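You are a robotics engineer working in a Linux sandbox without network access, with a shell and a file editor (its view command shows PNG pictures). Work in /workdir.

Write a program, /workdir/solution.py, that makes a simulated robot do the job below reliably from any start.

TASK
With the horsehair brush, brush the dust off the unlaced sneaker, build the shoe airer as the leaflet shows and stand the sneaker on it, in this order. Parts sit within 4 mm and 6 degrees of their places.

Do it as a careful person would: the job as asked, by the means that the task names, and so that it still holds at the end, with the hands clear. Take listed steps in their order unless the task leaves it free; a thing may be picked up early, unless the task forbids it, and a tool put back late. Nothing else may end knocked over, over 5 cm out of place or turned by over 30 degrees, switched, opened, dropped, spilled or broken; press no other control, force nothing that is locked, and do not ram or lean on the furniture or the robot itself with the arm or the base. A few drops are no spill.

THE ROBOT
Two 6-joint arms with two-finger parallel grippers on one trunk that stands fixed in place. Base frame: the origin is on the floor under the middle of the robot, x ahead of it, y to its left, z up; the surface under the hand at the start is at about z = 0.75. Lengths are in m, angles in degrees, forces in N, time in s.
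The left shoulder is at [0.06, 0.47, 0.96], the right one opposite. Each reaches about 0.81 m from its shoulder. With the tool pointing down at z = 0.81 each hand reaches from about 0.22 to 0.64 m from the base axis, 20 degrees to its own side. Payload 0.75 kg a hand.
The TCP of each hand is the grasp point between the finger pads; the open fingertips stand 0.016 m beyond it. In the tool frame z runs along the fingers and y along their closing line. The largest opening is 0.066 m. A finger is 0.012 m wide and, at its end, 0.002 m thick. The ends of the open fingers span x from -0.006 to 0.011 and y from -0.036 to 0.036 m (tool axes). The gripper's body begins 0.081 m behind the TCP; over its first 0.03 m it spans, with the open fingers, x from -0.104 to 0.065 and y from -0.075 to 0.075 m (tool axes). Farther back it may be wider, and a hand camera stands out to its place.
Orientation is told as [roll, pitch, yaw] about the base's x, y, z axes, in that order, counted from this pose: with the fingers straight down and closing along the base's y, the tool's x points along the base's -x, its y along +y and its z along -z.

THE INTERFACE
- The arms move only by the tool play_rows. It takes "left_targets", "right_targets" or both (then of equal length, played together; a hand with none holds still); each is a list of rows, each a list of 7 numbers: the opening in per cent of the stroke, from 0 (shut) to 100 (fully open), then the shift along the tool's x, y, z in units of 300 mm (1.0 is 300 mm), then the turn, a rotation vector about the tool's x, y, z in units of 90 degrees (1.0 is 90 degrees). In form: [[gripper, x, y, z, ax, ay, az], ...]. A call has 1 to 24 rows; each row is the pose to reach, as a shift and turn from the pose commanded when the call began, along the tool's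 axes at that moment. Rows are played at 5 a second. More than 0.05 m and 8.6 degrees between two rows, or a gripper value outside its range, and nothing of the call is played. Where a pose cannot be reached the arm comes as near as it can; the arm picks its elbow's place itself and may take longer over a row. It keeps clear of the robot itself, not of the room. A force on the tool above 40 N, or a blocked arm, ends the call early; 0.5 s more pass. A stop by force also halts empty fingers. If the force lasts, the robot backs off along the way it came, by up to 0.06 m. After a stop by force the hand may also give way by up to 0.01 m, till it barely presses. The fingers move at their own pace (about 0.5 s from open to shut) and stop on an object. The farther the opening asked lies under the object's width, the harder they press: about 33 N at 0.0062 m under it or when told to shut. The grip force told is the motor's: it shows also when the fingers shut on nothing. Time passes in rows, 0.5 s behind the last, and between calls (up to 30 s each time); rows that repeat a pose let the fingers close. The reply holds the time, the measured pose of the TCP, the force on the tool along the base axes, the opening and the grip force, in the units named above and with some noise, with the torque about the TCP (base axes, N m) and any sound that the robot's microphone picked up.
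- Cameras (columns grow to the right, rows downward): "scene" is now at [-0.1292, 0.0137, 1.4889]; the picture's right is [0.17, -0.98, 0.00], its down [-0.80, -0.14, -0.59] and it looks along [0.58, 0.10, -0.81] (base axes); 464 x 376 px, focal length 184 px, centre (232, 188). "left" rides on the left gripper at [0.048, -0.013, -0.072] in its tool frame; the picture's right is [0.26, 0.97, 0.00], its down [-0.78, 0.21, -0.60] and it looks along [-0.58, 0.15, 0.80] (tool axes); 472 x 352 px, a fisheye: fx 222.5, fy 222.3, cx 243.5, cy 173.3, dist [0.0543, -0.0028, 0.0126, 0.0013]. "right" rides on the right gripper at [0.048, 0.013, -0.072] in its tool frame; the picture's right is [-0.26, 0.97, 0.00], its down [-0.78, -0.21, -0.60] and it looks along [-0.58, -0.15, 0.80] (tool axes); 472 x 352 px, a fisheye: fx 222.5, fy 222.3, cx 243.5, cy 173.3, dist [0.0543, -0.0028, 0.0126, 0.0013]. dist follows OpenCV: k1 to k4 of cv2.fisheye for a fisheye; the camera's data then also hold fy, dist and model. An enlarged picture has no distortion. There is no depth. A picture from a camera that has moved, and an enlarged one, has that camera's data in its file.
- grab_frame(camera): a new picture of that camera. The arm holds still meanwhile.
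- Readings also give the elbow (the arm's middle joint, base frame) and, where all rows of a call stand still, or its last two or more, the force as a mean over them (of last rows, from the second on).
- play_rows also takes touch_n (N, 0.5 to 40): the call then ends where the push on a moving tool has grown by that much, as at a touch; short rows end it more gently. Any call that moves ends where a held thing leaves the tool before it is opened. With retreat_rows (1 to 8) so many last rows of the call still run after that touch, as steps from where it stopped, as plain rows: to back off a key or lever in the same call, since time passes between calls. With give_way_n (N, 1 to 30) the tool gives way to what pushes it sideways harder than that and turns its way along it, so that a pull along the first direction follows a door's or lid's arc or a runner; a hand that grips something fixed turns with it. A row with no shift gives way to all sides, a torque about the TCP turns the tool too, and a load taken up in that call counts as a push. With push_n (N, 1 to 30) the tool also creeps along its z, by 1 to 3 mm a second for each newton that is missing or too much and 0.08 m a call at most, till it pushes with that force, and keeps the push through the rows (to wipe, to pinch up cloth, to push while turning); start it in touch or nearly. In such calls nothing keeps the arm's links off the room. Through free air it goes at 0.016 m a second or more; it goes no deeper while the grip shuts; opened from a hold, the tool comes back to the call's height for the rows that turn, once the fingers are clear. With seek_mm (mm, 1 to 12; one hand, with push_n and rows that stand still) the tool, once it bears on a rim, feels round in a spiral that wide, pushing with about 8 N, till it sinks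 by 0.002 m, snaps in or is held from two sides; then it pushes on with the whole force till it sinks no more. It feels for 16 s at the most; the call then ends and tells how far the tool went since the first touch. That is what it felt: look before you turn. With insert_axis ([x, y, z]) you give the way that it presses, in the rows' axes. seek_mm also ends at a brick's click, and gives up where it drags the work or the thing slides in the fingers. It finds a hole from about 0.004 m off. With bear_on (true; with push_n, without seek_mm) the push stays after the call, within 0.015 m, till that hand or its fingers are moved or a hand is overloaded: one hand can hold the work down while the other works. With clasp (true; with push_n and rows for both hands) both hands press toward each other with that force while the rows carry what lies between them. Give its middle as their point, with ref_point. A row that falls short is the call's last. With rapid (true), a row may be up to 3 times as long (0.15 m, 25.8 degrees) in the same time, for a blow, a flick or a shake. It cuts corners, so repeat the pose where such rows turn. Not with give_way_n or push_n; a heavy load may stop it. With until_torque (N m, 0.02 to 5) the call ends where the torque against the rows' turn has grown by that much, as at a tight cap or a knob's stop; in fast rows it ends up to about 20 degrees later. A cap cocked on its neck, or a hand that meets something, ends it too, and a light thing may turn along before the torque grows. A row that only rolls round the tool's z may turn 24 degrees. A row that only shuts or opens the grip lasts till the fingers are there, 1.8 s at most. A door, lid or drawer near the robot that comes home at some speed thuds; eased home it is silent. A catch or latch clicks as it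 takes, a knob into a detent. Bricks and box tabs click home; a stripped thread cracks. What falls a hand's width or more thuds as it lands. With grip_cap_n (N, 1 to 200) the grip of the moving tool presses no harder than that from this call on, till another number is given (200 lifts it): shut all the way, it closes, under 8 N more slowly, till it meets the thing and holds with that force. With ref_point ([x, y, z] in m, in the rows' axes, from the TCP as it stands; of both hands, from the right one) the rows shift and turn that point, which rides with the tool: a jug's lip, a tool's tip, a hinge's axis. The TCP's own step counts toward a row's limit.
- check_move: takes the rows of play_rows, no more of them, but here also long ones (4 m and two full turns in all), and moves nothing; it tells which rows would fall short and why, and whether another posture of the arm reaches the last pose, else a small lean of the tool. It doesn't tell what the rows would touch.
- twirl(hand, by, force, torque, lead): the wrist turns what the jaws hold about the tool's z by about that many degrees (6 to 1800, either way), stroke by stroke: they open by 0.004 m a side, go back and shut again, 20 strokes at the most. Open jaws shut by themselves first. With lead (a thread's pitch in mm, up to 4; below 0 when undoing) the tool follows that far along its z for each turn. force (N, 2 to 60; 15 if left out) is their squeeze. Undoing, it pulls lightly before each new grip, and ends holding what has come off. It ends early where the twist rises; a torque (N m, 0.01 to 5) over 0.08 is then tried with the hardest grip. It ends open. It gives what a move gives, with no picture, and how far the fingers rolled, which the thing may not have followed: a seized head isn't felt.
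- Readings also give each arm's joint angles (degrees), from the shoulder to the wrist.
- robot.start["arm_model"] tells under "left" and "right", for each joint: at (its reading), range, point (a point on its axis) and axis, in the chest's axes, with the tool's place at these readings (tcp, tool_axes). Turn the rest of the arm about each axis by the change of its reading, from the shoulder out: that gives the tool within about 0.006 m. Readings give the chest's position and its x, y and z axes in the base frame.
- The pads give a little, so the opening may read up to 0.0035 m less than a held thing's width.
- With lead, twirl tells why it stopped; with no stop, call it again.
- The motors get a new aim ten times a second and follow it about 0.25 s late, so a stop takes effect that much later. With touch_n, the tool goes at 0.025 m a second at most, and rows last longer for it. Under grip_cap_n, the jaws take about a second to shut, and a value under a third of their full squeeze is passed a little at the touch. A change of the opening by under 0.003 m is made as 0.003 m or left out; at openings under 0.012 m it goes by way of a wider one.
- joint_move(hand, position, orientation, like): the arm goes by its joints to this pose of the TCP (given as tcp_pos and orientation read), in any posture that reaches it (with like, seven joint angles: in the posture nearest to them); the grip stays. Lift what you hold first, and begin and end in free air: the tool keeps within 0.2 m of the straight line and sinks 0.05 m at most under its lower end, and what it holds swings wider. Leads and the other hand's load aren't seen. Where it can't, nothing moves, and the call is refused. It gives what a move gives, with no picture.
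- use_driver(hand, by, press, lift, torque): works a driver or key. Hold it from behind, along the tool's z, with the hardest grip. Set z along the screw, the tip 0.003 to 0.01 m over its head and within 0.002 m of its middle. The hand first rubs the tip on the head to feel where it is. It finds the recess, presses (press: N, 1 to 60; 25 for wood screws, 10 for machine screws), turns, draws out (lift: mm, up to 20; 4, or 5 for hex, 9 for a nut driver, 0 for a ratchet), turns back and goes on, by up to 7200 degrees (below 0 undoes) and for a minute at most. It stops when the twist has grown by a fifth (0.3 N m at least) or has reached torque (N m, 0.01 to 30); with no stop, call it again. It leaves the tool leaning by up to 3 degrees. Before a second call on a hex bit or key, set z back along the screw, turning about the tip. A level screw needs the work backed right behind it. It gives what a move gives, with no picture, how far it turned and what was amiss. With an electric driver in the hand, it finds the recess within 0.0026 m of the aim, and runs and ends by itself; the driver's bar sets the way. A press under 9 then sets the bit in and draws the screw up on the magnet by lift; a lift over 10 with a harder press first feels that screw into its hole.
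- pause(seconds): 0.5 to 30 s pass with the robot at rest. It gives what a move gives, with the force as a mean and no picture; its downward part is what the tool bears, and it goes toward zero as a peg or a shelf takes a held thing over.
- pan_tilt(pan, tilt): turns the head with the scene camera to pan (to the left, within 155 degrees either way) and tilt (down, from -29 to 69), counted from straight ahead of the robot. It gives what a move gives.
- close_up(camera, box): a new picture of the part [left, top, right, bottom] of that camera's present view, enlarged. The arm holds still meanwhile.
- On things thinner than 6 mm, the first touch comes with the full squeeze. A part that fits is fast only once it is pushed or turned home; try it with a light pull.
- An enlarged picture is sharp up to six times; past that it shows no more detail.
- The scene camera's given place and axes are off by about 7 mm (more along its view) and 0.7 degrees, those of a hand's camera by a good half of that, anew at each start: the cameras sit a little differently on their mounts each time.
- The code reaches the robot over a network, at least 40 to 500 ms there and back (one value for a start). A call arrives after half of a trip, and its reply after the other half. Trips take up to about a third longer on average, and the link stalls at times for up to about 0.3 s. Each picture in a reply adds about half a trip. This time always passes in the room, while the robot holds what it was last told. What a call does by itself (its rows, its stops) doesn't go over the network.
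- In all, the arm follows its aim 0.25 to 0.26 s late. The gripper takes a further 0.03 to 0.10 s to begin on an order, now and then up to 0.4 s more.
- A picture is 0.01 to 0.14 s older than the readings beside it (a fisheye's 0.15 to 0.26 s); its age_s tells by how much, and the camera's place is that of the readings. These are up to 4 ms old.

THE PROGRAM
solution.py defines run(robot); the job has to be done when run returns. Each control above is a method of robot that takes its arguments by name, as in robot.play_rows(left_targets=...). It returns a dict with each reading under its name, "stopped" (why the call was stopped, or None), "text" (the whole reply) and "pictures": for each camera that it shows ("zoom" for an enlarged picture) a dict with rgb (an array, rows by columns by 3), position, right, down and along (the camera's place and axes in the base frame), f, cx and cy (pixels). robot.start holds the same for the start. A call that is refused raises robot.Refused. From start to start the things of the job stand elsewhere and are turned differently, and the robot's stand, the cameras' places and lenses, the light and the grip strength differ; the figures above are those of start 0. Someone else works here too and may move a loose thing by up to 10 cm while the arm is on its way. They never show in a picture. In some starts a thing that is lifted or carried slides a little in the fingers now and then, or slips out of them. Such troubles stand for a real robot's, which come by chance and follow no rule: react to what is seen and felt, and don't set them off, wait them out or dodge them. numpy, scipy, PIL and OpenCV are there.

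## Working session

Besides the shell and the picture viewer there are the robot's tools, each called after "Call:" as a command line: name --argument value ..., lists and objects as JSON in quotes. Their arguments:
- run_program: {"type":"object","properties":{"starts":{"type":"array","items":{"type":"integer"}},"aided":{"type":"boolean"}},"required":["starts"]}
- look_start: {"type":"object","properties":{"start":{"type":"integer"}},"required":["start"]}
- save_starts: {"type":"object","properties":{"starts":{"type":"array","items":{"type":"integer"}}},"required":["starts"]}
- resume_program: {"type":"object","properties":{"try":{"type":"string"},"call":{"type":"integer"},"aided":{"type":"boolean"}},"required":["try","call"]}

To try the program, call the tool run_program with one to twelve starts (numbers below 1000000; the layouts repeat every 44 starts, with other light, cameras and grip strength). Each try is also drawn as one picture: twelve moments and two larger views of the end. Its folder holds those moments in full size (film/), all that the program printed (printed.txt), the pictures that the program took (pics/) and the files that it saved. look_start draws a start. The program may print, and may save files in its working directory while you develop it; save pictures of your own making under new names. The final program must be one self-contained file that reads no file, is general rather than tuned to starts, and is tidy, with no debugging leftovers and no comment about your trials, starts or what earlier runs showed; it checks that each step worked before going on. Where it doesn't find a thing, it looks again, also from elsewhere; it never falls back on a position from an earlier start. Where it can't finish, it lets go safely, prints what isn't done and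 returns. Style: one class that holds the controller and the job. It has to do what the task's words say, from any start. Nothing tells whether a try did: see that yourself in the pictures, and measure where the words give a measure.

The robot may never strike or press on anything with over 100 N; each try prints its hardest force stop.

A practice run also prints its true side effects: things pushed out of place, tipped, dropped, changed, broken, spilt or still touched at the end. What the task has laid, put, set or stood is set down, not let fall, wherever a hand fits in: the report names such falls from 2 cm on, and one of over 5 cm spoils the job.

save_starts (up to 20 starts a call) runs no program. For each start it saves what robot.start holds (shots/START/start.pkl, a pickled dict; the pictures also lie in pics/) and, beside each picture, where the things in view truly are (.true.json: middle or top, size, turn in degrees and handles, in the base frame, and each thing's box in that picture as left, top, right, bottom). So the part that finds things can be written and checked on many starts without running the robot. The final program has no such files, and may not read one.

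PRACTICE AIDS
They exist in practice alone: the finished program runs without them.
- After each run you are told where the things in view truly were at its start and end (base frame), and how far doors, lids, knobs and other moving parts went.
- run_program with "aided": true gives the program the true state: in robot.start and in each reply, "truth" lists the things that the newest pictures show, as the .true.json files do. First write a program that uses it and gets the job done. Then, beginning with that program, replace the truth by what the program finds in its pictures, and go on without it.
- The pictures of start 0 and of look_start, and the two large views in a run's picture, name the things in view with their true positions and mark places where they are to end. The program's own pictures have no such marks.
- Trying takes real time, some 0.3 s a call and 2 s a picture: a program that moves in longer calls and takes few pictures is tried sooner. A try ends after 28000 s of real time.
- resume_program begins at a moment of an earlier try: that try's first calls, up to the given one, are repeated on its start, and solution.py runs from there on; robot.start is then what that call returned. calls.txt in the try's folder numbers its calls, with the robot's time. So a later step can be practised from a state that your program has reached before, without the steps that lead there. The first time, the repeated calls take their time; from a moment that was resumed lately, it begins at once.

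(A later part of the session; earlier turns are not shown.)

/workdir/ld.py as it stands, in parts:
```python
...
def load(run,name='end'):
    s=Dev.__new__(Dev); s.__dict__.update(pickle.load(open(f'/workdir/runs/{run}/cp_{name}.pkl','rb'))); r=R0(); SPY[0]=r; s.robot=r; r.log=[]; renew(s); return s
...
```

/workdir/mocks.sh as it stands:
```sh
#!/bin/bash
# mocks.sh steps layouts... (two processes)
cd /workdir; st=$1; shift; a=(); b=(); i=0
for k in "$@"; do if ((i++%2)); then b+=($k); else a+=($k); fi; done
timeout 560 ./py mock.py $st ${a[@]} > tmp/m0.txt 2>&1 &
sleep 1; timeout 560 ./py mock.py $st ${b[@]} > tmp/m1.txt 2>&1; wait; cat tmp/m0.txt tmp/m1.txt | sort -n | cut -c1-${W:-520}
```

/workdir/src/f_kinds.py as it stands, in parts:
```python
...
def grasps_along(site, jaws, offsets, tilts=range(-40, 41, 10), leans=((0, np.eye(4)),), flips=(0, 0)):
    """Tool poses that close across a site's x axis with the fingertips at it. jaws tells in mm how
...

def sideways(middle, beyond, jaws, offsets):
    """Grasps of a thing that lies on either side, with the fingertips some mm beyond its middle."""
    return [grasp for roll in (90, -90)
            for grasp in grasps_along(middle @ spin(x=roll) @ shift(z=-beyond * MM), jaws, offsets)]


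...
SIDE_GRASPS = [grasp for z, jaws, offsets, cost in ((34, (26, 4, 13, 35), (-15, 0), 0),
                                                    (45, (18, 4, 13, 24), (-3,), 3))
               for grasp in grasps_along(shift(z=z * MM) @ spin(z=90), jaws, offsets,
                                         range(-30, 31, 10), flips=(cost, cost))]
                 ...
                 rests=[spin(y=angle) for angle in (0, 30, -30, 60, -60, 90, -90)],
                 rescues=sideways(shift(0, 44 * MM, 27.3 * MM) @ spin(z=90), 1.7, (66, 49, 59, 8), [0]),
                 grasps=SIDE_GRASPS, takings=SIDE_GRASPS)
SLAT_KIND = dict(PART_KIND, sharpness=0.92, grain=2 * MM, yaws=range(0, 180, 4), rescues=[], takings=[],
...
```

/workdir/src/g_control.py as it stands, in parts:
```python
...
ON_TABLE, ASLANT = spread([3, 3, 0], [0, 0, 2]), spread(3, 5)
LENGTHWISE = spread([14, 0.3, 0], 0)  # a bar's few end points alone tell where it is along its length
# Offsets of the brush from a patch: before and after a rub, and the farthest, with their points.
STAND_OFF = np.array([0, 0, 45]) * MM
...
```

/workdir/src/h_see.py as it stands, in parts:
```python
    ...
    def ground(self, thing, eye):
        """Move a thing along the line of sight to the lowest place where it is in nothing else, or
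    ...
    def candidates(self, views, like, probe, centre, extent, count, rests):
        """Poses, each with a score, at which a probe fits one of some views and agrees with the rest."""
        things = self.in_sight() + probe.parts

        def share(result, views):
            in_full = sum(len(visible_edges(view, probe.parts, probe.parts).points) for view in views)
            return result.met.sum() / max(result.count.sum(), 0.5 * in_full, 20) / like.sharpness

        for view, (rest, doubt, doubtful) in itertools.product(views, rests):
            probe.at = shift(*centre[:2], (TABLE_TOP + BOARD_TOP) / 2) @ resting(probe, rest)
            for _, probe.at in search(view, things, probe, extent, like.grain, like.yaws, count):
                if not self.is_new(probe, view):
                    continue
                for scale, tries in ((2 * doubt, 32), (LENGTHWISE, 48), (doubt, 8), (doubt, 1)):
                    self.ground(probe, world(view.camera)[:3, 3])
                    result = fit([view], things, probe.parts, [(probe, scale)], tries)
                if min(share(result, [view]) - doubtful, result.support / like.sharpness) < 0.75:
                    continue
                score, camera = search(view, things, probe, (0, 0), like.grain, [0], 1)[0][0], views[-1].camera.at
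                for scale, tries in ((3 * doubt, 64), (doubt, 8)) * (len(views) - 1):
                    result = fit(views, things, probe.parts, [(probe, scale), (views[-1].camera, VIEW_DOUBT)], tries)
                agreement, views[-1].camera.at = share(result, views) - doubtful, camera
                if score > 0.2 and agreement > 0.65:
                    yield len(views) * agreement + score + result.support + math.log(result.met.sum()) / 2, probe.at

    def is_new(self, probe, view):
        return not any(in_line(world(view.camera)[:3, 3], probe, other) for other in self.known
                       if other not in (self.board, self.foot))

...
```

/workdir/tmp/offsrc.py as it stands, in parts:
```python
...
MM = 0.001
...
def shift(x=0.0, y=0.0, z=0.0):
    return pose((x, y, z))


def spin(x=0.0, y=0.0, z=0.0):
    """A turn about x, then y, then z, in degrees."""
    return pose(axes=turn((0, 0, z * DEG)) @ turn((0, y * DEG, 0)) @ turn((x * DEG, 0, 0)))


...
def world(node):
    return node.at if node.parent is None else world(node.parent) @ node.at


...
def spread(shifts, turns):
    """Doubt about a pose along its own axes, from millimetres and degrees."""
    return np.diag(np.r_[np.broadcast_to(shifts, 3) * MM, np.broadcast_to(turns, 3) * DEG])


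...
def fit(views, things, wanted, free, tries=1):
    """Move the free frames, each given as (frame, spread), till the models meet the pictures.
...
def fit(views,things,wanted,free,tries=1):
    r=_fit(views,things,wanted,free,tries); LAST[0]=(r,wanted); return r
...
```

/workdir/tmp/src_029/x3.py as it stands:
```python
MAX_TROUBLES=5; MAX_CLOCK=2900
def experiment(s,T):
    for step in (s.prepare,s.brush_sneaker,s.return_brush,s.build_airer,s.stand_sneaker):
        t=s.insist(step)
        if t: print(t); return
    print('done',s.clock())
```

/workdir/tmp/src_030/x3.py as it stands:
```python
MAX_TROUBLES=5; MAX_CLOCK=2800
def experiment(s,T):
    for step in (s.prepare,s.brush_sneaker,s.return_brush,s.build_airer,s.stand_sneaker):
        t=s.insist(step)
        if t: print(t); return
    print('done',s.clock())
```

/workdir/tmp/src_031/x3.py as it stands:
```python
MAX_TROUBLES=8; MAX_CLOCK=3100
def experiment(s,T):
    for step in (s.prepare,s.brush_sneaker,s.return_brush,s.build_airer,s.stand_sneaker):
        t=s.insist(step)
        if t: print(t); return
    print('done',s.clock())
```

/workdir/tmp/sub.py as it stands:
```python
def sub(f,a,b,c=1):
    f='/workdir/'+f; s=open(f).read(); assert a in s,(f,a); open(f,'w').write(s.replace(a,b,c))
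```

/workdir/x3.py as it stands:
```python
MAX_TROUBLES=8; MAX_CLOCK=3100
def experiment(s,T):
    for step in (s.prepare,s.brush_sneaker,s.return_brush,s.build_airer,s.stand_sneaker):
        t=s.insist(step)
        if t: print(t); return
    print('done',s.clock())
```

View /workdir/tmp/a.png

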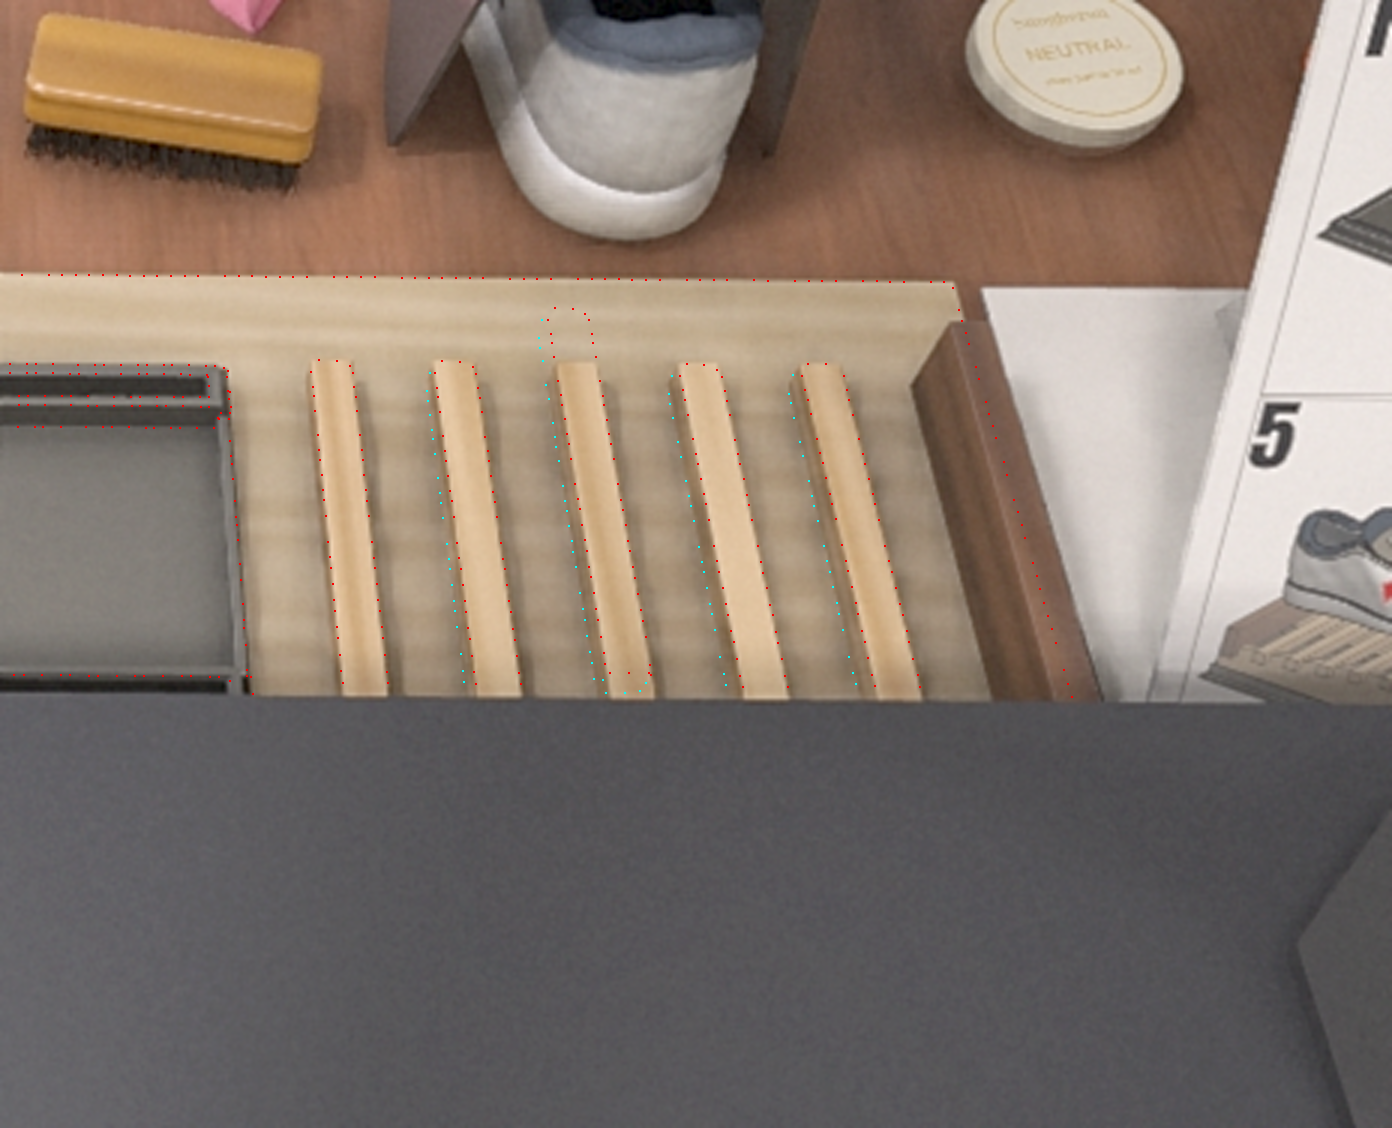

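```bash
cd /workdir; grep -m8 'FIND\|FOUND' runs/031_start21/dev.txt | cut -c1-260; cat > /tmp/e.py <<'E'
from sub import sub
sub('src/h_see.py',"""        for view, (rest, doubt, doubtful) in itertools.product(views, rests):
""","""        def fitted(view, at, doubt, tries):
            probe.at = at
            self.ground(probe, world(view.camera)[:3, 3])
            result = fit([view], things, probe.parts, [(probe, doubt)], tries)
            result.at, result.share = probe.at, share(result, [view])
            return result

        for view, (rest, doubt, doubtful) in itertools.product(views, rests):
""")
sub('src/h_see.py',"""                if not self.is_new(probe, view):
                    continue
                for scale, tries in ((2 * doubt, 32), (LENGTHWISE, 48), (doubt, 8), (doubt, 1)):
                    self.ground(probe, world(view.camera)[:3, 3])
                    result = fit([view], things, probe.parts, [(probe, scale)], tries)
                if min(share(result, [view]) - doubtful, result.support / like.sharpness) < 0.75:
                    continue
""","""                if not self.is_new(probe, view) or fitted(view, probe.at, 2 * doubt, 32).share < 0.5:
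                    continue
                # Only its few end points tell where a bar is along its length.
                slid = [fitted(view, at, doubt, 8) for at in [probe.at @ shift(x * MM) for x in range(-21, 22, 7)]]
                result = fitted(view, max(slid, key=lambda result: 2 * result.share + result.support).at, doubt, 1)
                if min(result.share - doubtful, result.support / like.sharpness) < 0.75:
                    continue
""")
sub('src/g_control.py',"""LENGTHWISE = spread([14, 0.3, 0], 0)  # a bar's few end points alone tell where it is along its length
""","")
E
PYTHONPATH=tmp python3 /tmp/e.py; (./py tmp/sp23.py q 0 2 4 5 7 8 > tmp/o0.txt 2>&1 &) ; sleep 2; ./py tmp/rg.py 034_start108 033_start64 031_start20 031_start22 031_start23 034_start89 034_start91 034_start94 030_start107 030_start61 030_start97; sleep 100; cat tmp/o0.txt
```

```text
#21 FIND slat
#34 FOUND (312 -157 756.0 y0.2) (412 -143 756.0 y-90.0) (312 -114 756.0 y0.3) (303 -19 756.0 y-20.2) (412 78 756.0 y-87.9)
#34 FIND heel stop
#35 FOUND (313 -200 756.0 y-0.0)
#35 FIND brush
#36 FOUND (501 71 750.0 y-82.0)
#36 FIND sneaker
#37 FOUND (520 293 750.0 y-81.5)
034_start108 slat [23.9  0.3  0.   0.1] 4s heel stop [0.  0.3 0.  0. ] 2s brush [0.5 0.  0.  0. ] 1s sneaker [0.3 0.4 0.  0. ] 3s
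033_start64 slat [0.4 0.5 0.  0. ] 5s heel stop [0.4 0.5 0.  0. ] 3s brush [0.3 0.3 0.  0. ] 2s sneaker [0.2 0.3 0.  0. ] 3s
031_start20 slat [2.4 0.4 0.  0.1] 4s heel stop [2.3 0.1 0.  0.1] 2s brush [1.8 0.  0.  0. ] 1s sneaker [2.2 0.2 1.  0. ] 4s
031_start22 slat [0.5 0.2 0.  0. ] 4s heel stop [0.3 0.1 0.  0. ] 2s brush [0.4 0.  0.  0. ] 1s sneaker [1.4 0.4 1.  0. ] 3s
031_start23 slat [0.5 0.2 0.  0. ] 4s heel stop [0.1 0.5 0.  0. ] 2s brush [0.3 0.1 0.  0. ] 1s sneaker [0.7 0.5 1.  0. ] 3s
034_start89 slat [0.5 0.5 0.  0. ] 4s heel stop [0.  0.3 0.  0. ] 2s brush [0.  0.2 0.  0.1] 2s sneaker [0.4 0.3 0.  0. ] 2s
034_start91 slat [0.4 0.4 0.  0. ] 4s heel stop [0.1 0.4 0.  0. ] 2s brush [0.2 0.4 0.  0. ] 1s sneaker [0.1 0.4 0.  0. ] 3s
034_start94 slat [0.2 0.2 0.  0. ] 4s heel stop [0.2 0.3 0.  0. ] 2s brush [0.1 0.1 0.  0. ] 1s sneaker [0.1 0.2 0.  0. ] 3s
030_start107 slat [1.8 0.5 0.  0. ] 3s heel stop [0.8 0.1 0.  0. ] 2s brush [1.2 0.1 0.  0. ] 1s sneaker [0.  0.1 1.  0. ] 2s
030_start61 slat [0.5 0.3 0.  0. ] 3s heel stop [0.5 0.4 0.  0. ] 2s brush [0.3 0.3 0.  0. ] 1s sneaker [0.8 0.8 1.  0. ] 3s
030_start97 slat [0.4 0.5 0.  0. ] 3s heel stop [0.1 0.2 0.  0. ] 2s brush [0.4 0.5 0.  0. ] 1s sneaker [1.1 0.1 1.  0. ] 2s
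034_start108 117 127 heel stop reg True missing 0 [ 256. -186.  781.] y-1 [ 0.01  0.98 -0.18] err [ 7. -4.  3.] -92.0 90 38s
034_start89 65 82 side reg True missing 0 [361. 149. 774.] y11 [ 0.98 -0.01  0.19] err [-4.  5. -4.] -91.0 80 28s
034_start91 264 279 slat reg True missing 0 [323. -38. 819.] y0 [0. 0. 1.] err [-1. -1. -7.] 90.0 123 44s
034_start91 316 319 slat reg True missing 0 [ 344. -131.  813.] y0 [-0.5   0.64  0.58] err [ 0. -5. -3.] 125.0 121 39s
034_start94 127 142 slat reg True missing 0 [332.  33. 808.] y3 [-0.46 -0.03  0.89] err [ 0. -3.  3.] 86.0 146 50s
```

```bash
cd /workdir; cat tmp/mtop.py; cat > /tmp/e.py <<'E'
from sub import sub
sub('src/f_kinds.py','''def sideways(middle, beyond, jaws, offsets):
    """Grasps of a thing that lies on either side, with the fingertips some mm beyond its middle."""
    return [grasp for roll in (90, -90)
            for grasp in grasps_along(middle @ spin(x=roll) @ shift(z=-beyond * MM), jaws, offsets)]''','''def sideways(middle, beyond, *more):
    """Grasps of a thing that lies on either side, with the fingertips some mm beyond its middle."""
    return [grasp for roll in (90, -90)
            for grasp in grasps_along(middle @ spin(x=roll) @ shift(z=-beyond * MM), *more)]''')
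sub('src/f_kinds.py','''                 rescues=sideways(shift(0, 44 * MM, 27.3 * MM) @ spin(z=90), 1.7, (66, 49, 59, 8), [0]),
                 grasps=SIDE_GRASPS, takings=SIDE_GRASPS)''','''                 rescues=sideways(shift(0, -22 * MM, 26.2 * MM) @ spin(z=90), 1.9, (63, 48, 57, 8), [0], (-8, 0, 8)),
                 takings=grasps_along(shift(z=26 * MM) @ spin(z=90), (26, 4, 13, 35), (30, 42)),
                 grasps=SIDE_GRASPS)''')
E
PYTHONPATH=tmp python3 /tmp/e.py; python3 -c "
import json
print([(t['centre'],t['yaw']) for t in json.load(open('shots/21/pics/000_scene.true.json'))['things'] if 'slat' in t['name']])"
```

```text
# mock of toppled things: ./py tmp/mtop.py layout cases...
from mock import *
def case(k,name):
    s=world_of(k); s.__class__=Mock; s.out=[]; s.slip=0; t0=time.process_time(); r=np.random.default_rng(k)
    have=[t for t in s.slats+[s.heel_stop] if t in s.known]
    s.slats=[t for t in s.slats if t in s.known]
    def lay(t,rot,x,y,z=BOARD_TOP,yaw=None):
        yaw=r.uniform(0,360) if yaw is None else yaw
        at=resting(t,spin(z=yaw)@rot); c=apply(at,t.corners).mean(0)
        t.parent=None; t.at=shift(*world(s.board)[:2,3]+(x-c[0],y-c[1]),z)@at
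        if t not in s.known: s.known.append(t)
        s.out.append('yaw%.0f'%yaw)
    def sides(): 
        for i in (0,1): s.sides[i].parent,s.sides[i].at=s.foot,s.slot(i)[0].at
    try:
        if name[:5]=='brush':
            s.brush.home=make_place(s.brush.at,None); x,y=(inverse(world(s.board))@s.brush.at)[:2,3]
            x,y,z={'0':(x,y,TABLE_TOP),'1':(0,0,BOARD_TOP+.004)}[name[-1]]
            lay(s.brush,spin(x=90 if name[5]=='s' else 180),x,y,z,None if name[-1]=='0' else r.uniform(60,120)); s.bring(s.brush,[],[s.arms[1]],BRUSHING_GRASPS)
        if name=='heel':
            sides(); lay(s.heel_stop,spin(x=90),0,-.18,yaw=r.uniform(-20,20)); s.known=[t for t in s.known if t not in s.slats]; s.install([s.heel_stop],s.notch(0))
        if name=='side':
            lay(s.sides[1],spin(y=r.choice([90,-90])),0.0,0,BOARD_TOP+.018,yaw=r.uniform(20,50)); s.install([s.sides[1]],s.slot(1))
        if name=='side2':
            lay(s.sides[1],spin(y=r.choice([90,-90])),0.11,.275,BOARD_TOP,yaw=r.uniform(-5,5)); s.install([s.sides[1]],s.slot(1))
    except RuntimeError as e:
        s.out.append('FAIL %s'%(e)); s.out.append(' < '.join(f.name for f in traceback.extract_tb(e.__traceback__)[:0:-1]))
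    print(k,name,' '.join(s.out),'t %.0f cpu %.0f'%(s.t,time.process_time()-t0),flush=True)
for k in sys.argv[1].split(','):
    for name in sys.argv[2:]: case(int(k),name)
[([0.315, -0.157, 0.763], -90.0), ([0.315, -0.114, 0.763], -90.0), ([0.414, -0.143, 0.763], 0.0), ([0.415, 0.077, 0.763], 2.0), ([0.306, -0.019, 0.763], -111.0)]
```

```bash
cd /workdir; (timeout 500 ./py tmp/mtop.py 1,3,6 side side2 heel > tmp/o0.txt 2>&1 &) ; sleep 2; timeout 500 ./py tmp/mtop.py 2,5,20 side side2 brushs0 | cut -c1-300; sleep 10; cut -c1-300 tmp/o0.txt
```

```text
2 side yaw29 side:L4 FAIL no hand can take the side where it is to go carry < hand_over < stand_up < bring < install t 14 cpu 0
2 side2 yaw-2 FAIL no hand can take the side where it is to go carry < stand_up < bring < install t 1 cpu 0
2 brushs0 yaw94 brush:L7 brush:R3 >0,-60 brush:R2 t 82 cpu 1
5 side yaw44 side:L4 side:R2 >58,0 t 68 cpu 1
5 side2 yaw3 side:L2 side:R2 >58,0 t 67 cpu 1
5 brushs0 yaw290 brush:R1 brush:L2 >0,60 brush:R2 t 84 cpu 2
20 side yaw34 side:L4 side:R4 >58,0 t 67 cpu 1
20 side2 yaw-0 side:L1 side:R4 >58,0 t 67 cpu 1
20 brushs0 yaw101 brush:R1 brush:L3 >0,-60 brush:R1 t 83 cpu 1
1 side yaw49 side:L3 FAIL no hand can take the side where it is to go carry < hand_over < stand_up < bring < install t 14 cpu 1
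1 side2 yaw5 side:L1 FAIL no hand can take the side where it is to go carry < hand_over < stand_up < bring < install t 14 cpu 1
1 heel yaw0 heel :R3 heel :L3 >0,-110 heel :L1 >0,110 t 100 cpu 2
3 side yaw27 side:L3 side:R2 >58,0 t 68 cpu 1
3 side2 yaw-3 FAIL no hand can take the side where it is to go carry < stand_up < bring < install t 1 cpu 0
3 heel yaw-17 heel :R2 heel :L2 >0,110 t 67 cpu 1
6 side yaw30 side:L2 side:R8 >58,0 t 70 cpu 1
6 side2 yaw-2 side:L1 side:R8 >58,0 t 71 cpu 1
6 heel yaw2 heel :R3 heel :L3 >0,-110 heel :L3 >0,110 t 106 cpu 2
```

```bash
cd /workdir; sed -i 's/(26, 4, 13, 35), (30, 42)),/(26, 4, 13, 35), (-70, 30, 42)),/' src/f_kinds.py; (timeout 500 ./py tmp/mtop.py 1,3,6,7,8 side side2 > tmp/o0.txt 2>&1 &) ; sleep 2; timeout 500 ./py tmp/mtop.py 2,5,20,9,10 side side2 | cut -c1-300; sleep 3; cut -c1-300 tmp/o0.txt
```

```text
2 side yaw29 side:L4 side:R3 >58,0 t 67 cpu 1
2 side2 yaw-2 FAIL no hand can take the side where it is to go carry < stand_up < bring < install t 1 cpu 0
5 side yaw44 side:L4 side:R2 >58,0 t 68 cpu 1
5 side2 yaw3 side:L2 side:R2 >58,0 t 67 cpu 1
20 side yaw34 side:L4 side:R3 >58,0 t 65 cpu 1
20 side2 yaw-0 side:L1 side:R3 >58,0 t 65 cpu 1
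9 side yaw29 side:L2 side:R4 >58,0 t 68 cpu 1
9 side2 yaw-2 side:L1 side:R4 >58,0 t 67 cpu 1
10 side yaw26 side:L3 side:R3 >58,0 t 65 cpu 1
10 side2 yaw-3 side:L5 side:R3 >58,0 t 66 cpu 1
1 side yaw49 side:L3 side:R4 >58,0 t 66 cpu 1
1 side2 yaw5 side:L1 side:R4 >58,0 t 66 cpu 1
3 side yaw27 side:L3 side:R2 >58,0 t 68 cpu 1
3 side2 yaw-3 FAIL no hand can take the side where it is to go carry < stand_up < bring < install t 1 cpu 0
6 side yaw30 side:L2 side:R4 >58,0 t 68 cpu 1
6 side2 yaw-2 side:L1 side:R4 >58,0 t 68 cpu 1
7 side yaw47 side:L4 side:R3 >58,0 t 66 cpu 1
7 side2 yaw4 side:L1 side:R3 >58,0 t 67 cpu 1
8 side yaw50 side:L4 side:R3 >58,0 t 66 cpu 1
8 side2 yaw5 side:L1 side:R3 >58,0 t 66 cpu 1
```

```bash
cd /workdir; ./mocks.sh qras 5 9; ./mk.sh x3.py; python3 -m pyflakes solution.py 2>&1 | head; cp -r src tmp/src_035; cp x3.py tmp/src_035/
```

```text
5 brush:R2 sneak:L37/lean-28 >220,220 sneak:L13 >220,220 sneak:L15 >220,220 [216s] >187,-120 [24s] side:L1 >58,0 side:L1 >-58,0 heel :R16/lean-24 >0,110 slat:R8 >0,66 slat:R2 >0,22 slat:R2 >0,-22 slat:R2 >0,-66 slat:R3/lean-10 >0,-110 [277s] sneak:L8 >0,-34 [33s] cpu 21 pics 136
9 brush:R2/lean8 sneak:L34/lean-21 >220,220 sneak:L13 >220,220 sneak:L15 >220,220 [215s] >195,-131 [24s] side:L1 >58,0 side:L1 >-58,0 heel :R17/lean-24 >0,22 heel :L1 >0,110 slat:R12 >0,-22 slat:L6 >0,66 slat:R2 >0,22 slat:R7/lean-20 >0,-22 slat:R2 >0,-66 slat:R3/lean-10 >0,-110 [343s] sneak:L8 >0,-34 [33s] cpu 35 pics 154
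2007 solution.py
python3.13: No module named pyflakes
```

Call:
run_program --starts '[24,25,26,27]'

```text
start 24: the program ran to its end; ended at 2028 s after 1041 calls; force stops 0; side effects: none; picture: runs/035_start24/film.png
truly, at the start (base frame, m): horsehair brush middle [0.541, -0.054, 0.771], turned -97.0 degrees; unlaced sneaker middle [0.562, 0.178, 0.814], turned -94.0 degrees; notched airer side middle [0.315, 0.31, 0.794], turned -90.0 degrees; notched airer side middle [0.415, 0.31, 0.794], turned -90.0 degrees; heel stop middle [0.365, -0.35, 0.777], turned -90.0 degrees; airer slat middle [0.365, -0.307, 0.763], turned -90.0 degrees; airer slat middle [0.365, -0.264, 0.763], turned -90.0 degrees; airer slat middle [0.365, -0.221, 0.763], turned -90.0 degrees; airer slat middle [0.365, -0.178, 0.763], turned -90.0 degrees; airer slat middle [0.365, -0.135, 0.763], turned -90.0 degrees; airer foot middle [0.365, 0.035, 0.765], turned -90.0 degrees; airer parts board middle [0.365, 0.035, 0.759], turned -90.0 degrees; shoe stacker middle [0.641, -0.245, 0.824], turned -92.0 degrees; laced sneaker middle [0.632, -0.243, 0.805], turned 6.0 degrees
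truly, at the end (base frame, m): horsehair brush middle [0.542, -0.051, 0.771], turned -97.0 degrees; unlaced sneaker middle [0.367, 0.008, 0.894], turned -91.0 degrees; notched airer side middle [0.308, 0.035, 0.798], turned -90.0 degrees; notched airer side middle [0.424, 0.035, 0.798], turned -90.0 degrees; heel stop middle [0.366, 0.145, 0.816], turned -90.0 degrees; airer slat middle [0.365, -0.075, 0.833], turned -90.0 degrees; airer slat middle [0.366, -0.031, 0.827], turned -90.0 degrees; airer slat middle [0.368, 0.013, 0.821], turned -90.0 degrees; airer slat middle [0.369, 0.057, 0.814], turned -90.0 degrees; airer slat middle [0.366, 0.101, 0.808], turned -90.0 degrees; leaflet middle [0.36, -0.59, 0.883], turned -90.0 degrees; small spray bottle middle [0.555, -0.56, 0.862], turned 10.0 degrees
truly, parts that move: small spray bottle trigger turns from 0 (shut) to 20 (open) degrees: -0 at the start, -0 to -0 on the way, -0 at the end
done 2027.4

start 25: the program ran to its end; ended at 2040 s after 1033 calls; force stops 0; side effects: none; picture: runs/035_start25/film.png
truly, at the start (base frame, m): horsehair brush middle [0.494, -0.065, 0.771], turned -111.0 degrees; unlaced sneaker middle [0.576, 0.186, 0.814], turned -67.0 degrees; notched airer side middle [0.265, 0.31, 0.794], turned -90.0 degrees; notched airer side middle [0.365, 0.31, 0.794], turned -90.0 degrees; heel stop middle [0.315, -0.35, 0.777], turned -90.0 degrees; airer slat middle [0.315, -0.307, 0.763], turned -90.0 degrees; airer slat middle [0.315, -0.264, 0.763], turned -90.0 degrees; airer slat middle [0.315, -0.221, 0.763], turned -90.0 degrees; airer slat middle [0.315, -0.178, 0.763], turned -90.0 degrees; airer slat middle [0.315, -0.135, 0.763], turned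 -90.0 degrees; shoe stacker middle [0.591, -0.245, 0.824], turned -92.0 degrees; laced sneaker middle [0.582, -0.243, 0.805], turned 6.0 degrees; airer foot middle [0.315, 0.035, 0.765], turned -90.0 degrees; airer parts board middle [0.315, 0.035, 0.759], turned -90.0 degrees; tin lid middle [0.53, -0.435, 0.767], turned -80.0 degrees; polish tin middle [0.53, -0.435, 0.759], turned -80.0 degrees
truly, at the end (base frame, m): horsehair brush middle [0.484, -0.045, 0.771], turned -112.0 degrees; unlaced sneaker middle [0.319, 0.005, 0.894], turned -90.0 degrees; notched airer side middle [0.258, 0.033, 0.798], turned -90.0 degrees; notched airer side middle [0.374, 0.033, 0.798], turned -90.0 degrees; heel stop middle [0.318, 0.143, 0.816], turned -90.0 degrees; airer slat middle [0.315, -0.077, 0.833], turned -90.0 degrees; airer slat middle [0.316, -0.033, 0.827], turned -90.0 degrees; airer slat middle [0.316, 0.011, 0.821], turned -90.0 degrees; airer slat middle [0.317, 0.055, 0.814], turned -90.0 degrees; airer slat middle [0.319, 0.099, 0.808], turned -90.0 degrees; small spray bottle trigger middle [0.475, -0.565, 0.93], turned to -0.0 degrees (shut 0.0, open 20.0); leaflet middle [0.31, -0.59, 0.883], turned -90.0 degrees; small spray bottle middle [0.505, -0.56, 0.862], turned 10.0 degrees; tin lid middle [0.53, -0.435, 0.767], turned -80.0 degrees; shoe dryer switch middle [0.599, -0.735, 0.845], turned to -8.0 degrees (shut -8.0, open 8.0)
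truly, parts that move: small spray bottle trigger turns from 0 (shut) to 20 (open) degrees: -0 at the start, -0 to -0 on the way, -0 at the end; shoe dryer switch turns from -8 (shut) to 8 (open) degrees: -8 at the start, -8 to -8 on the way, -8 at the end
solution.py:1939: RuntimeWarning: All-NaN slice encountered
  log('CLEAN',s.patches.index(patch),'gain %.3f'%patch.gain,(np.nanmedian(d,1)*1000).round(),np.isfinite(d).sum(1),'holds',*[mmdeg(gap(np.eye(4),a.hold.at)).round() for a in s.arms],'t=%.0f'%s.clock())
done 2039.4

start 26: the program ran to its end; ended at 97 s after 46 calls; force stops 0; side effects: none; picture: runs/035_start26/film.png
truly, at the start (base frame, m): horsehair brush middle [0.594, 0.014, 0.771], turned -80.0 degrees; unlaced sneaker middle [0.634, 0.239, 0.814], turned -94.0 degrees; notched airer side middle [0.365, 0.41, 0.794], turned -90.0 degrees; notched airer side middle [0.465, 0.41, 0.794], turned -90.0 degrees; heel stop middle [0.52, -0.062, 0.777], turned -180.0 degrees; airer slat middle [0.415, -0.207, 0.763], turned -90.0 degrees; airer slat middle [0.415, -0.164, 0.763], turned -90.0 degrees; airer slat middle [0.52, -0.25, 0.763], turned -97.0 degrees; airer slat middle [0.415, -0.078, 0.763], turned -90.0 degrees; airer slat middle [0.415, -0.035, 0.763], turned -90.0 degrees; airer foot middle [0.415, 0.135, 0.765], turned -90.0 degrees; airer parts board middle [0.415, 0.135, 0.759], turned -90.0 degrees; shoe stacker middle [0.691, -0.145, 0.824], turned -92.0 degrees; laced sneaker middle [0.682, -0.143, 0.805], turned 6.0 degrees; tin lid middle [0.63, -0.335, 0.767], turned -80.0 degrees; polish tin middle [0.63, -0.335, 0.759], turned -80.0 degrees
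truly, at the end (base frame, m): horsehair brush middle [0.594, 0.014, 0.771], turned -80.0 degrees; unlaced sneaker middle [0.634, 0.239, 0.814], turned -94.0 degrees; notched airer side middle [0.365, 0.41, 0.794], turned -90.0 degrees; notched airer side middle [0.465, 0.41, 0.794], turned -90.0 degrees; heel stop middle [0.52, -0.062, 0.777], turned -180.0 degrees; airer slat middle [0.415, -0.207, 0.763], turned -90.0 degrees; airer slat middle [0.415, -0.164, 0.763], turned -90.0 degrees; airer slat middle [0.52, -0.25, 0.763], turned -97.0 degrees; airer slat middle [0.415, -0.078, 0.763], turned -90.0 degrees; airer slat middle [0.415, -0.035, 0.763], turned -90.0 degrees; airer foot middle [0.415, 0.135, 0.765], turned -90.0 degrees; airer parts board middle [0.415, 0.135, 0.759], turned -90.0 degrees; shoe stacker middle [0.691, -0.145, 0.824], turned -92.0 degrees; laced sneaker middle [0.682, -0.143, 0.805], turned 6.0 degrees; microfibre cloth middle [0.77, 0.003, 0.762], its own corners [[0.702, -0.051, 0.757], [0.782, 0.065, 0.768], [0.886, 0.026, 0.752], [0.746, 0.091, 0.768]], 44% lying open
truly, parts that move: small spray bottle trigger turns from 0 (shut) to 20 (open) degrees: -0 at the start, -0 to -0 on the way, -0 at the end
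no free way for the right hand

start 27: the program ran to its end; ended at 3143 s after 1277 calls; force stops 0; side effects: none; picture: runs/035_start27/film.png
truly, at the start (base frame, m): horsehair brush middle [0.499, 0.073, 0.771], turned -104.0 degrees; unlaced sneaker middle [0.571, 0.326, 0.814], turned 57.0 degrees; notched airer side middle [0.265, 0.46, 0.794], turned -90.0 degrees; notched airer side middle [0.365, 0.46, 0.794], turned -90.0 degrees; heel stop middle [0.315, -0.2, 0.777], turned -90.0 degrees; airer slat middle [0.315, -0.157, 0.763], turned -90.0 degrees; airer slat middle [0.315, -0.114, 0.763], turned -90.0 degrees; airer slat middle [0.315, -0.071, 0.763], turned -90.0 degrees; airer slat middle [0.315, -0.028, 0.763], turned -90.0 degrees; airer slat middle [0.315, 0.015, 0.763], turned -90.0 degrees; airer foot middle [0.315, 0.185, 0.765], turned -90.0 degrees; airer parts board middle [0.315, 0.185, 0.759], turned -90.0 degrees; shoe stacker middle [0.591, -0.095, 0.824], turned -92.0 degrees; laced sneaker middle [0.582, -0.093, 0.805], turned 6.0 degrees
truly, at the end (base frame, m): horsehair brush middle [0.502, 0.073, 0.771], turned -104.0 degrees; unlaced sneaker middle [0.509, 0.406, 0.814], turned -89.0 degrees; notched airer side middle [0.26, 0.227, 0.798], turned -83.0 degrees; notched airer side middle [0.376, 0.241, 0.798], turned -83.0 degrees; heel stop middle [0.304, 0.343, 0.816], turned -83.0 degrees; airer slat middle [0.315, -0.157, 0.763], turned -90.0 degrees; airer slat middle [0.315, -0.114, 0.763], turned -90.0 degrees; airer slat middle [0.321, 0.12, 0.838], turned -87.0 degrees; airer slat middle [0.315, 0.256, 0.814], turned -83.0 degrees; airer slat middle [0.309, 0.3, 0.808], turned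 -83.0 degrees; airer foot middle [0.319, 0.235, 0.765], turned -83.0 degrees; airer parts board middle [0.315, 0.185, 0.759], turned -90.0 degrees; small spray bottle trigger middle [0.475, -0.415, 0.93], turned to -0.0 degrees (shut 0.0, open 20.0); leaflet middle [0.31, -0.441, 0.883], turned -90.0 degrees; small spray bottle middle [0.505, -0.41, 0.862], turned 10.0 degrees; shoe dryer switch middle [0.599, -0.585, 0.845], turned to -8.0 degrees (shut -8.0, open 8.0)
truly, parts that move: small spray bottle trigger turns from 0 (shut) to 20 (open) degrees: -0 at the start, -0 to -0 on the way, -0 at the end; shoe dryer switch turns from -8 (shut) to 8 (open) degrees: -8 at the start, -8 to -8 on the way, -8 at the end
too many troubles
```

```bash
cd /workdir; grep -v '  m \|off place' runs/035_start26/dev.txt | cut -c1-250 | head -40; echo; grep -v '  m \|off place\|STATION\|CLEAN\|CHECKP' runs/035_start27/dev.txt | cut -c1-200 | head -150
```

```text
#0 CHECKPOINT prepare
#21 FIND slat
#22 FOUND (410 -25 756.0 y1.2)up[0. 0. 1.] (411 -68 756.0 y1.0)up[0. 0. 1.] (412 -154 756.0 y1.1)up[0. 0. 1.] (413 -197 756.0 y1.0)up[0. 0. 1.] (519 -239 756.0 y-6.2)up[0. 0. 1.] 4s
#22 FIND heel stop
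#23 FOUND (516 -50 756.0 y-88.6)up[0. 0. 1.] 2s
#23 FIND brush
#24 FOUND (587 28 750.0 y-78.9)up[0. 0. 1.] 1s
#24 FIND sneaker
#25 FOUND (626 251 749.0 y-92.6)up[0. 0. 1.] 2s
#46 TROUBLE RuntimeError('no free way for the right hand') travel<park<calibrate_arm<prepare t=96
#46 CHECKPOINT t1
#46 RECOVER
#46 TROUBLE in recover RuntimeError('no free way for the right hand') travel<park<let_go<recover
#46 RECOVER
#46 TROUBLE in recover RuntimeError('no free way for the right hand') travel<park<let_go<recover
#46 RECOVER
#46 TROUBLE in recover RuntimeError('no free way for the right hand') travel<park<let_go<recover
#46 RECOVER
#46 TROUBLE in recover RuntimeError('no free way for the right hand') travel<park<let_go<recover
#46 RECOVER
#46 TROUBLE in recover RuntimeError('no free way for the right hand') travel<park<let_go<recover
#46 RECOVER
#46 TROUBLE in recover RuntimeError('no free way for the right hand') travel<park<let_go<recover
#46 RECOVER
#46 TROUBLE in recover RuntimeError('no free way for the right hand') travel<park<let_go<recover
#46 RECOVER
#46 TROUBLE in recover RuntimeError('no free way for the right hand') travel<park<let_go<recover
#46 RECOVER
#46 TROUBLE in recover RuntimeError('no free way for the right hand') travel<park<let_go<recover
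#46 RECOVER
#46 TROUBLE in recover RuntimeError('no free way for the right hand') travel<park<let_go<recover
#46 RECOVER
#46 TROUBLE in recover RuntimeError('no free way for the right hand') travel<park<let_go<recover
#46 CHECKPOINT end

#21 FIND slat
#22 FOUND (317 -20 756.0 y0.6)up[0. 0. 1.] (319 -149 756.0 y0.5)up[0. 0. 1.] (318 -106 756.0 y0.7)up[0. 0. 1.] (317 23 756.0 y0.7)up[0. 0. 1.] (318 -63 756.0 y0.7)up[0. 0. 1.] 4s
#22 FIND heel stop
#23 FOUND (319 -193 756.0 y0.4)up[0. 0. 1.] 3s
#23 FIND brush
#24 FOUND (501 83 750.0 y76.2)up[0. 0. 1.] 1s
#24 FIND sneaker
#25 FOUND (574 340 749.0 y58.3)up[0. 0. 1.] 3s
#49 PICK brush left cost 8.7 grasp [ 23.   0.  37.  16.  -0. 179.] lean 0 t=91
#59  picked w=38.9
#59 PUT brush left (0 -60 4.0 y90.0)
#75 RELEASED brush off [-0.5 -0.4  0.   0.   0.   0.9] misplaced [0.8 1.3 0. ]  t=128
#75 PICK brush right cost 2.7 grasp [ -46.    0.   36.   19.   -0. -179.] lean 0 t=128
#85  picked w=38.9
#91 PICK sneaker left cost 13.5 grasp [-65.  35.  79.   9.  -9.   8.] lean 0 t=152
#100  picked w=7.0
#126 TROUBLE RuntimeError('the brush does not reach a part of the sneaker') station<station<clean<clean<brush_sneaker t=220
#126 RECOVER
#126 PUT sneaker left (260 144 -7.0 y57.8)
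#139 RELEASED sneaker off [ 1.5 -3.   0.  -0.  -0.  -0.5] misplaced [2.  4.2 0. ]  t=268
#139 PUT brush right (1 -60 4.0 y90.5)
#156 RELEASED brush off [ 2.3 -0.4  0.  -0.  -0.  -0.3] misplaced [2.4 0.7 0. ]  t=293
#168 PICK brush right cost 3.0 grasp [ -46.    0.   36.   19.   -0. -179.] lean 0 t=293
#178  picked w=38.9
#184 PICK sneaker left cost 15.4 grasp [-65. -35.  79.  -9.  -9.  -8.] lean 0 t=321
#194  picked w=7.0
#429 PUT sneaker left (220 220 -6.0 y-75.0)
#442 RELEASED sneaker off [ 0.2  3.   0.   0.   0.  -0.4] misplaced [0.6 4.  0. ]  t=870
#443 PICK sneaker left cost 15.3 grasp [-65.  35.  79.   9.  -9.   8.] lean 0 t=870
#452  picked w=7.0
#454 TROUBLE RuntimeError('the brush does not reach a part of the sneaker') station<station<clean<clean<brush_sneaker t=886
#454 RECOVER
#454 PUT sneaker left (223 221 -5.9 y-75.3)
#467 RELEASED sneaker off [-2.1 -0.8  0.   0.  -0.  -2. ] misplaced [4.  5.5 0. ]  t=919
#467 PUT brush right (-0 -60 4.0 y90.0)
#484 RELEASED brush off [ 0.7 -1.6  0.   0.   0.   0.4] misplaced [0.8 2.  0. ]  t=943
#496 PICK brush right cost 2.9 grasp [ -46.    0.   36.   19.   -0. -179.] lean 0 t=943
#506  picked w=38.9
#512 PICK sneaker left cost 17.4 grasp [-65.  35.  79.   9.  -9.   8.] lean 0 t=971
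#521  picked w=7.8
#784 PUT sneaker left (190 220 -6.0 y-90.0)
#797 RELEASED sneaker off [0.1 4.6 0.  0.  0.  0.6] misplaced [0.7 6.  0. ]  t=1597
#797 PUT brush right (0 -60 4.0 y90.0)
#814 RELEASED brush off [ 3.1 -0.9  0.   0.   0.   0.8] misplaced [3.3 1.7 0. ]  t=1637
#814 PICK brush left cost 2.0 grasp [ 23.   0.  37.  16.  -0. 179.] lean 0 t=1637
#823  picked w=38.9
#823 PUT brush left (185 -112 -5.9 y75.6)
#840 RELEASED brush off [-0.  -1.9  0.   0.   0.   0.4] misplaced [0.2 2.3 0. ]  t=1672
#842 PICK side left cost 1.1 grasp [ -0.  -4.  52.   0.   0. -90.] lean 0 t=1672
#851  picked w=7.0
#851 PUT side left (58 0 4.0 y0.0)
#867 RELEASED side off [ 1.1 -0.4  0.   0.   0.   0.3] misplaced [1.7 0.5 0. ]  t=1711
#868 PICK side left cost 1.0 grasp [ -0.  -4.  52.   0.   0. -90.] lean 0 t=1711
#877  picked w=7.0
#877 PUT side left (-58 0 4.0 y0.0)
#893 RELEASED side off [ 0.5 -0.5  0.   0.   0.   0.1] misplaced [0.7 0.6 0. ]  t=1749
#894 PICK heel stop right cost 18.6 grasp [-25.   0.  39.   0. -10.   0.] lean -24 t=1749
#903  picked w=14.1
#903 PUT heel stop right (0 -110 68.6 y0.1)
#933 RELEASED heel stop off [ 1.4  0.4  0.   0.   0.  -0.4] misplaced [1.4 0.9 0. ]  t=1803
#933 PICK heel stop left cost 0.8 grasp [ 4.  0. 38.  0.  0.  0.] lean 0 t=1803
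#942  picked w=14.1
#942 PUT heel stop left (0 110 38.3 y0.1)
#958 RELEASED heel stop off [0.2 0.3 0.  0.  0.  0.4] misplaced [0.2 0.9 0. ]  t=1838
#959 PICK slat left cost 6.0 grasp [ 4.  0. 21.  0.  0.  0.] lean 0 t=1838
#968  picked w=13.7
#968 PUT slat left (0 66 44.4 y0.1)
#984 RELEASED slat off [-0.5  0.5  0.   0.   0.   0.2] misplaced [0.5 0.8 0. ]  t=1874
#985 PICK slat left cost 2.0 grasp [ 4.  0. 21.  0.  0.  0.] lean 0 t=1874
#988 TROUBLE RuntimeError('the slat is not where it was') watch<pick<pick<carry<bring<install<build_airer t=1882
#988 RECOVER
#990 FIND slat
#995 FOUND (360 13 756.0 y0.1)up[0. 0. 1.] 40s
#1008 PICK slat left cost 1.6 grasp [  1.   0.  23.   0. -10.   0.] lean 0 t=1900
#1017  picked w=13.7
#1017 PUT slat left (0 22 50.4 y0.2)
#1033 RELEASED slat off [0.1 0.2 0.  0.  0.  0.1] misplaced [0.1 0.4 0. ]  t=1969
#1034 PICK slat left cost 2.7 grasp [-9.  0. 21.  0.  0.  0.] lean -10 t=1969
#1044  picked w=14.1
#1044 PUT slat left (0 -22 56.5 y0.2)
#1048 TROUBLE RuntimeError('the slat has shifted in the fingers') watch_load<watch_load<put<put<carry<bring<install<build_airer t=1989
#1048 RECOVER
#1048 PUT slat left (0 -66 62.6 y0.2)
#1057 FIND slat
#1062 FOUND (324 129 828.2 y3.7)up[-0.1   0.01  1.  ] 56s
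#1063 FIND foot
#1093 FIND side
#1124 FOUND (423 -34 765.0 y0.7)up[-0.61  0.07  0.79] 408s
#1125 FIND side
#1151 FOUND (357 97 849.6 y1.1)up[-0.61 -0.04  0.79] 430s
#1154 FIND slat
#1159 FOUND (315 265 804.9 y8.1)up[ 0. -0.  1.] 48s
#1160 FIND heel stop
#1165 FOUND (324 371 756.0 y7.8)up[0. 0. 1.] 58s
#1168 FIND slat
#1173 FOUND (322 314 791.1 y8.4)up[ 0.02 -0.02  1.  ] 40s
#1174 FIND foot
#1203 TROUBLE RuntimeError('the foot was not found') find<find<refresh<build_airer t=2814
#1203 RECOVER
#1210 FIND side
#1221 FOUND (270 193 758.0 y7.5)up[0. 0. 1.] 196s
#1224 FIND foot
#1253 TROUBLE RuntimeError('the foot was not found') find<find<refresh<build_airer t=2992
#1253 RECOVER
#1259 FIND side
#1265 FOUND (424 -77 767.2 y-179.4)up[-0.62  0.12  0.77] 89s
#1269 FIND side
```

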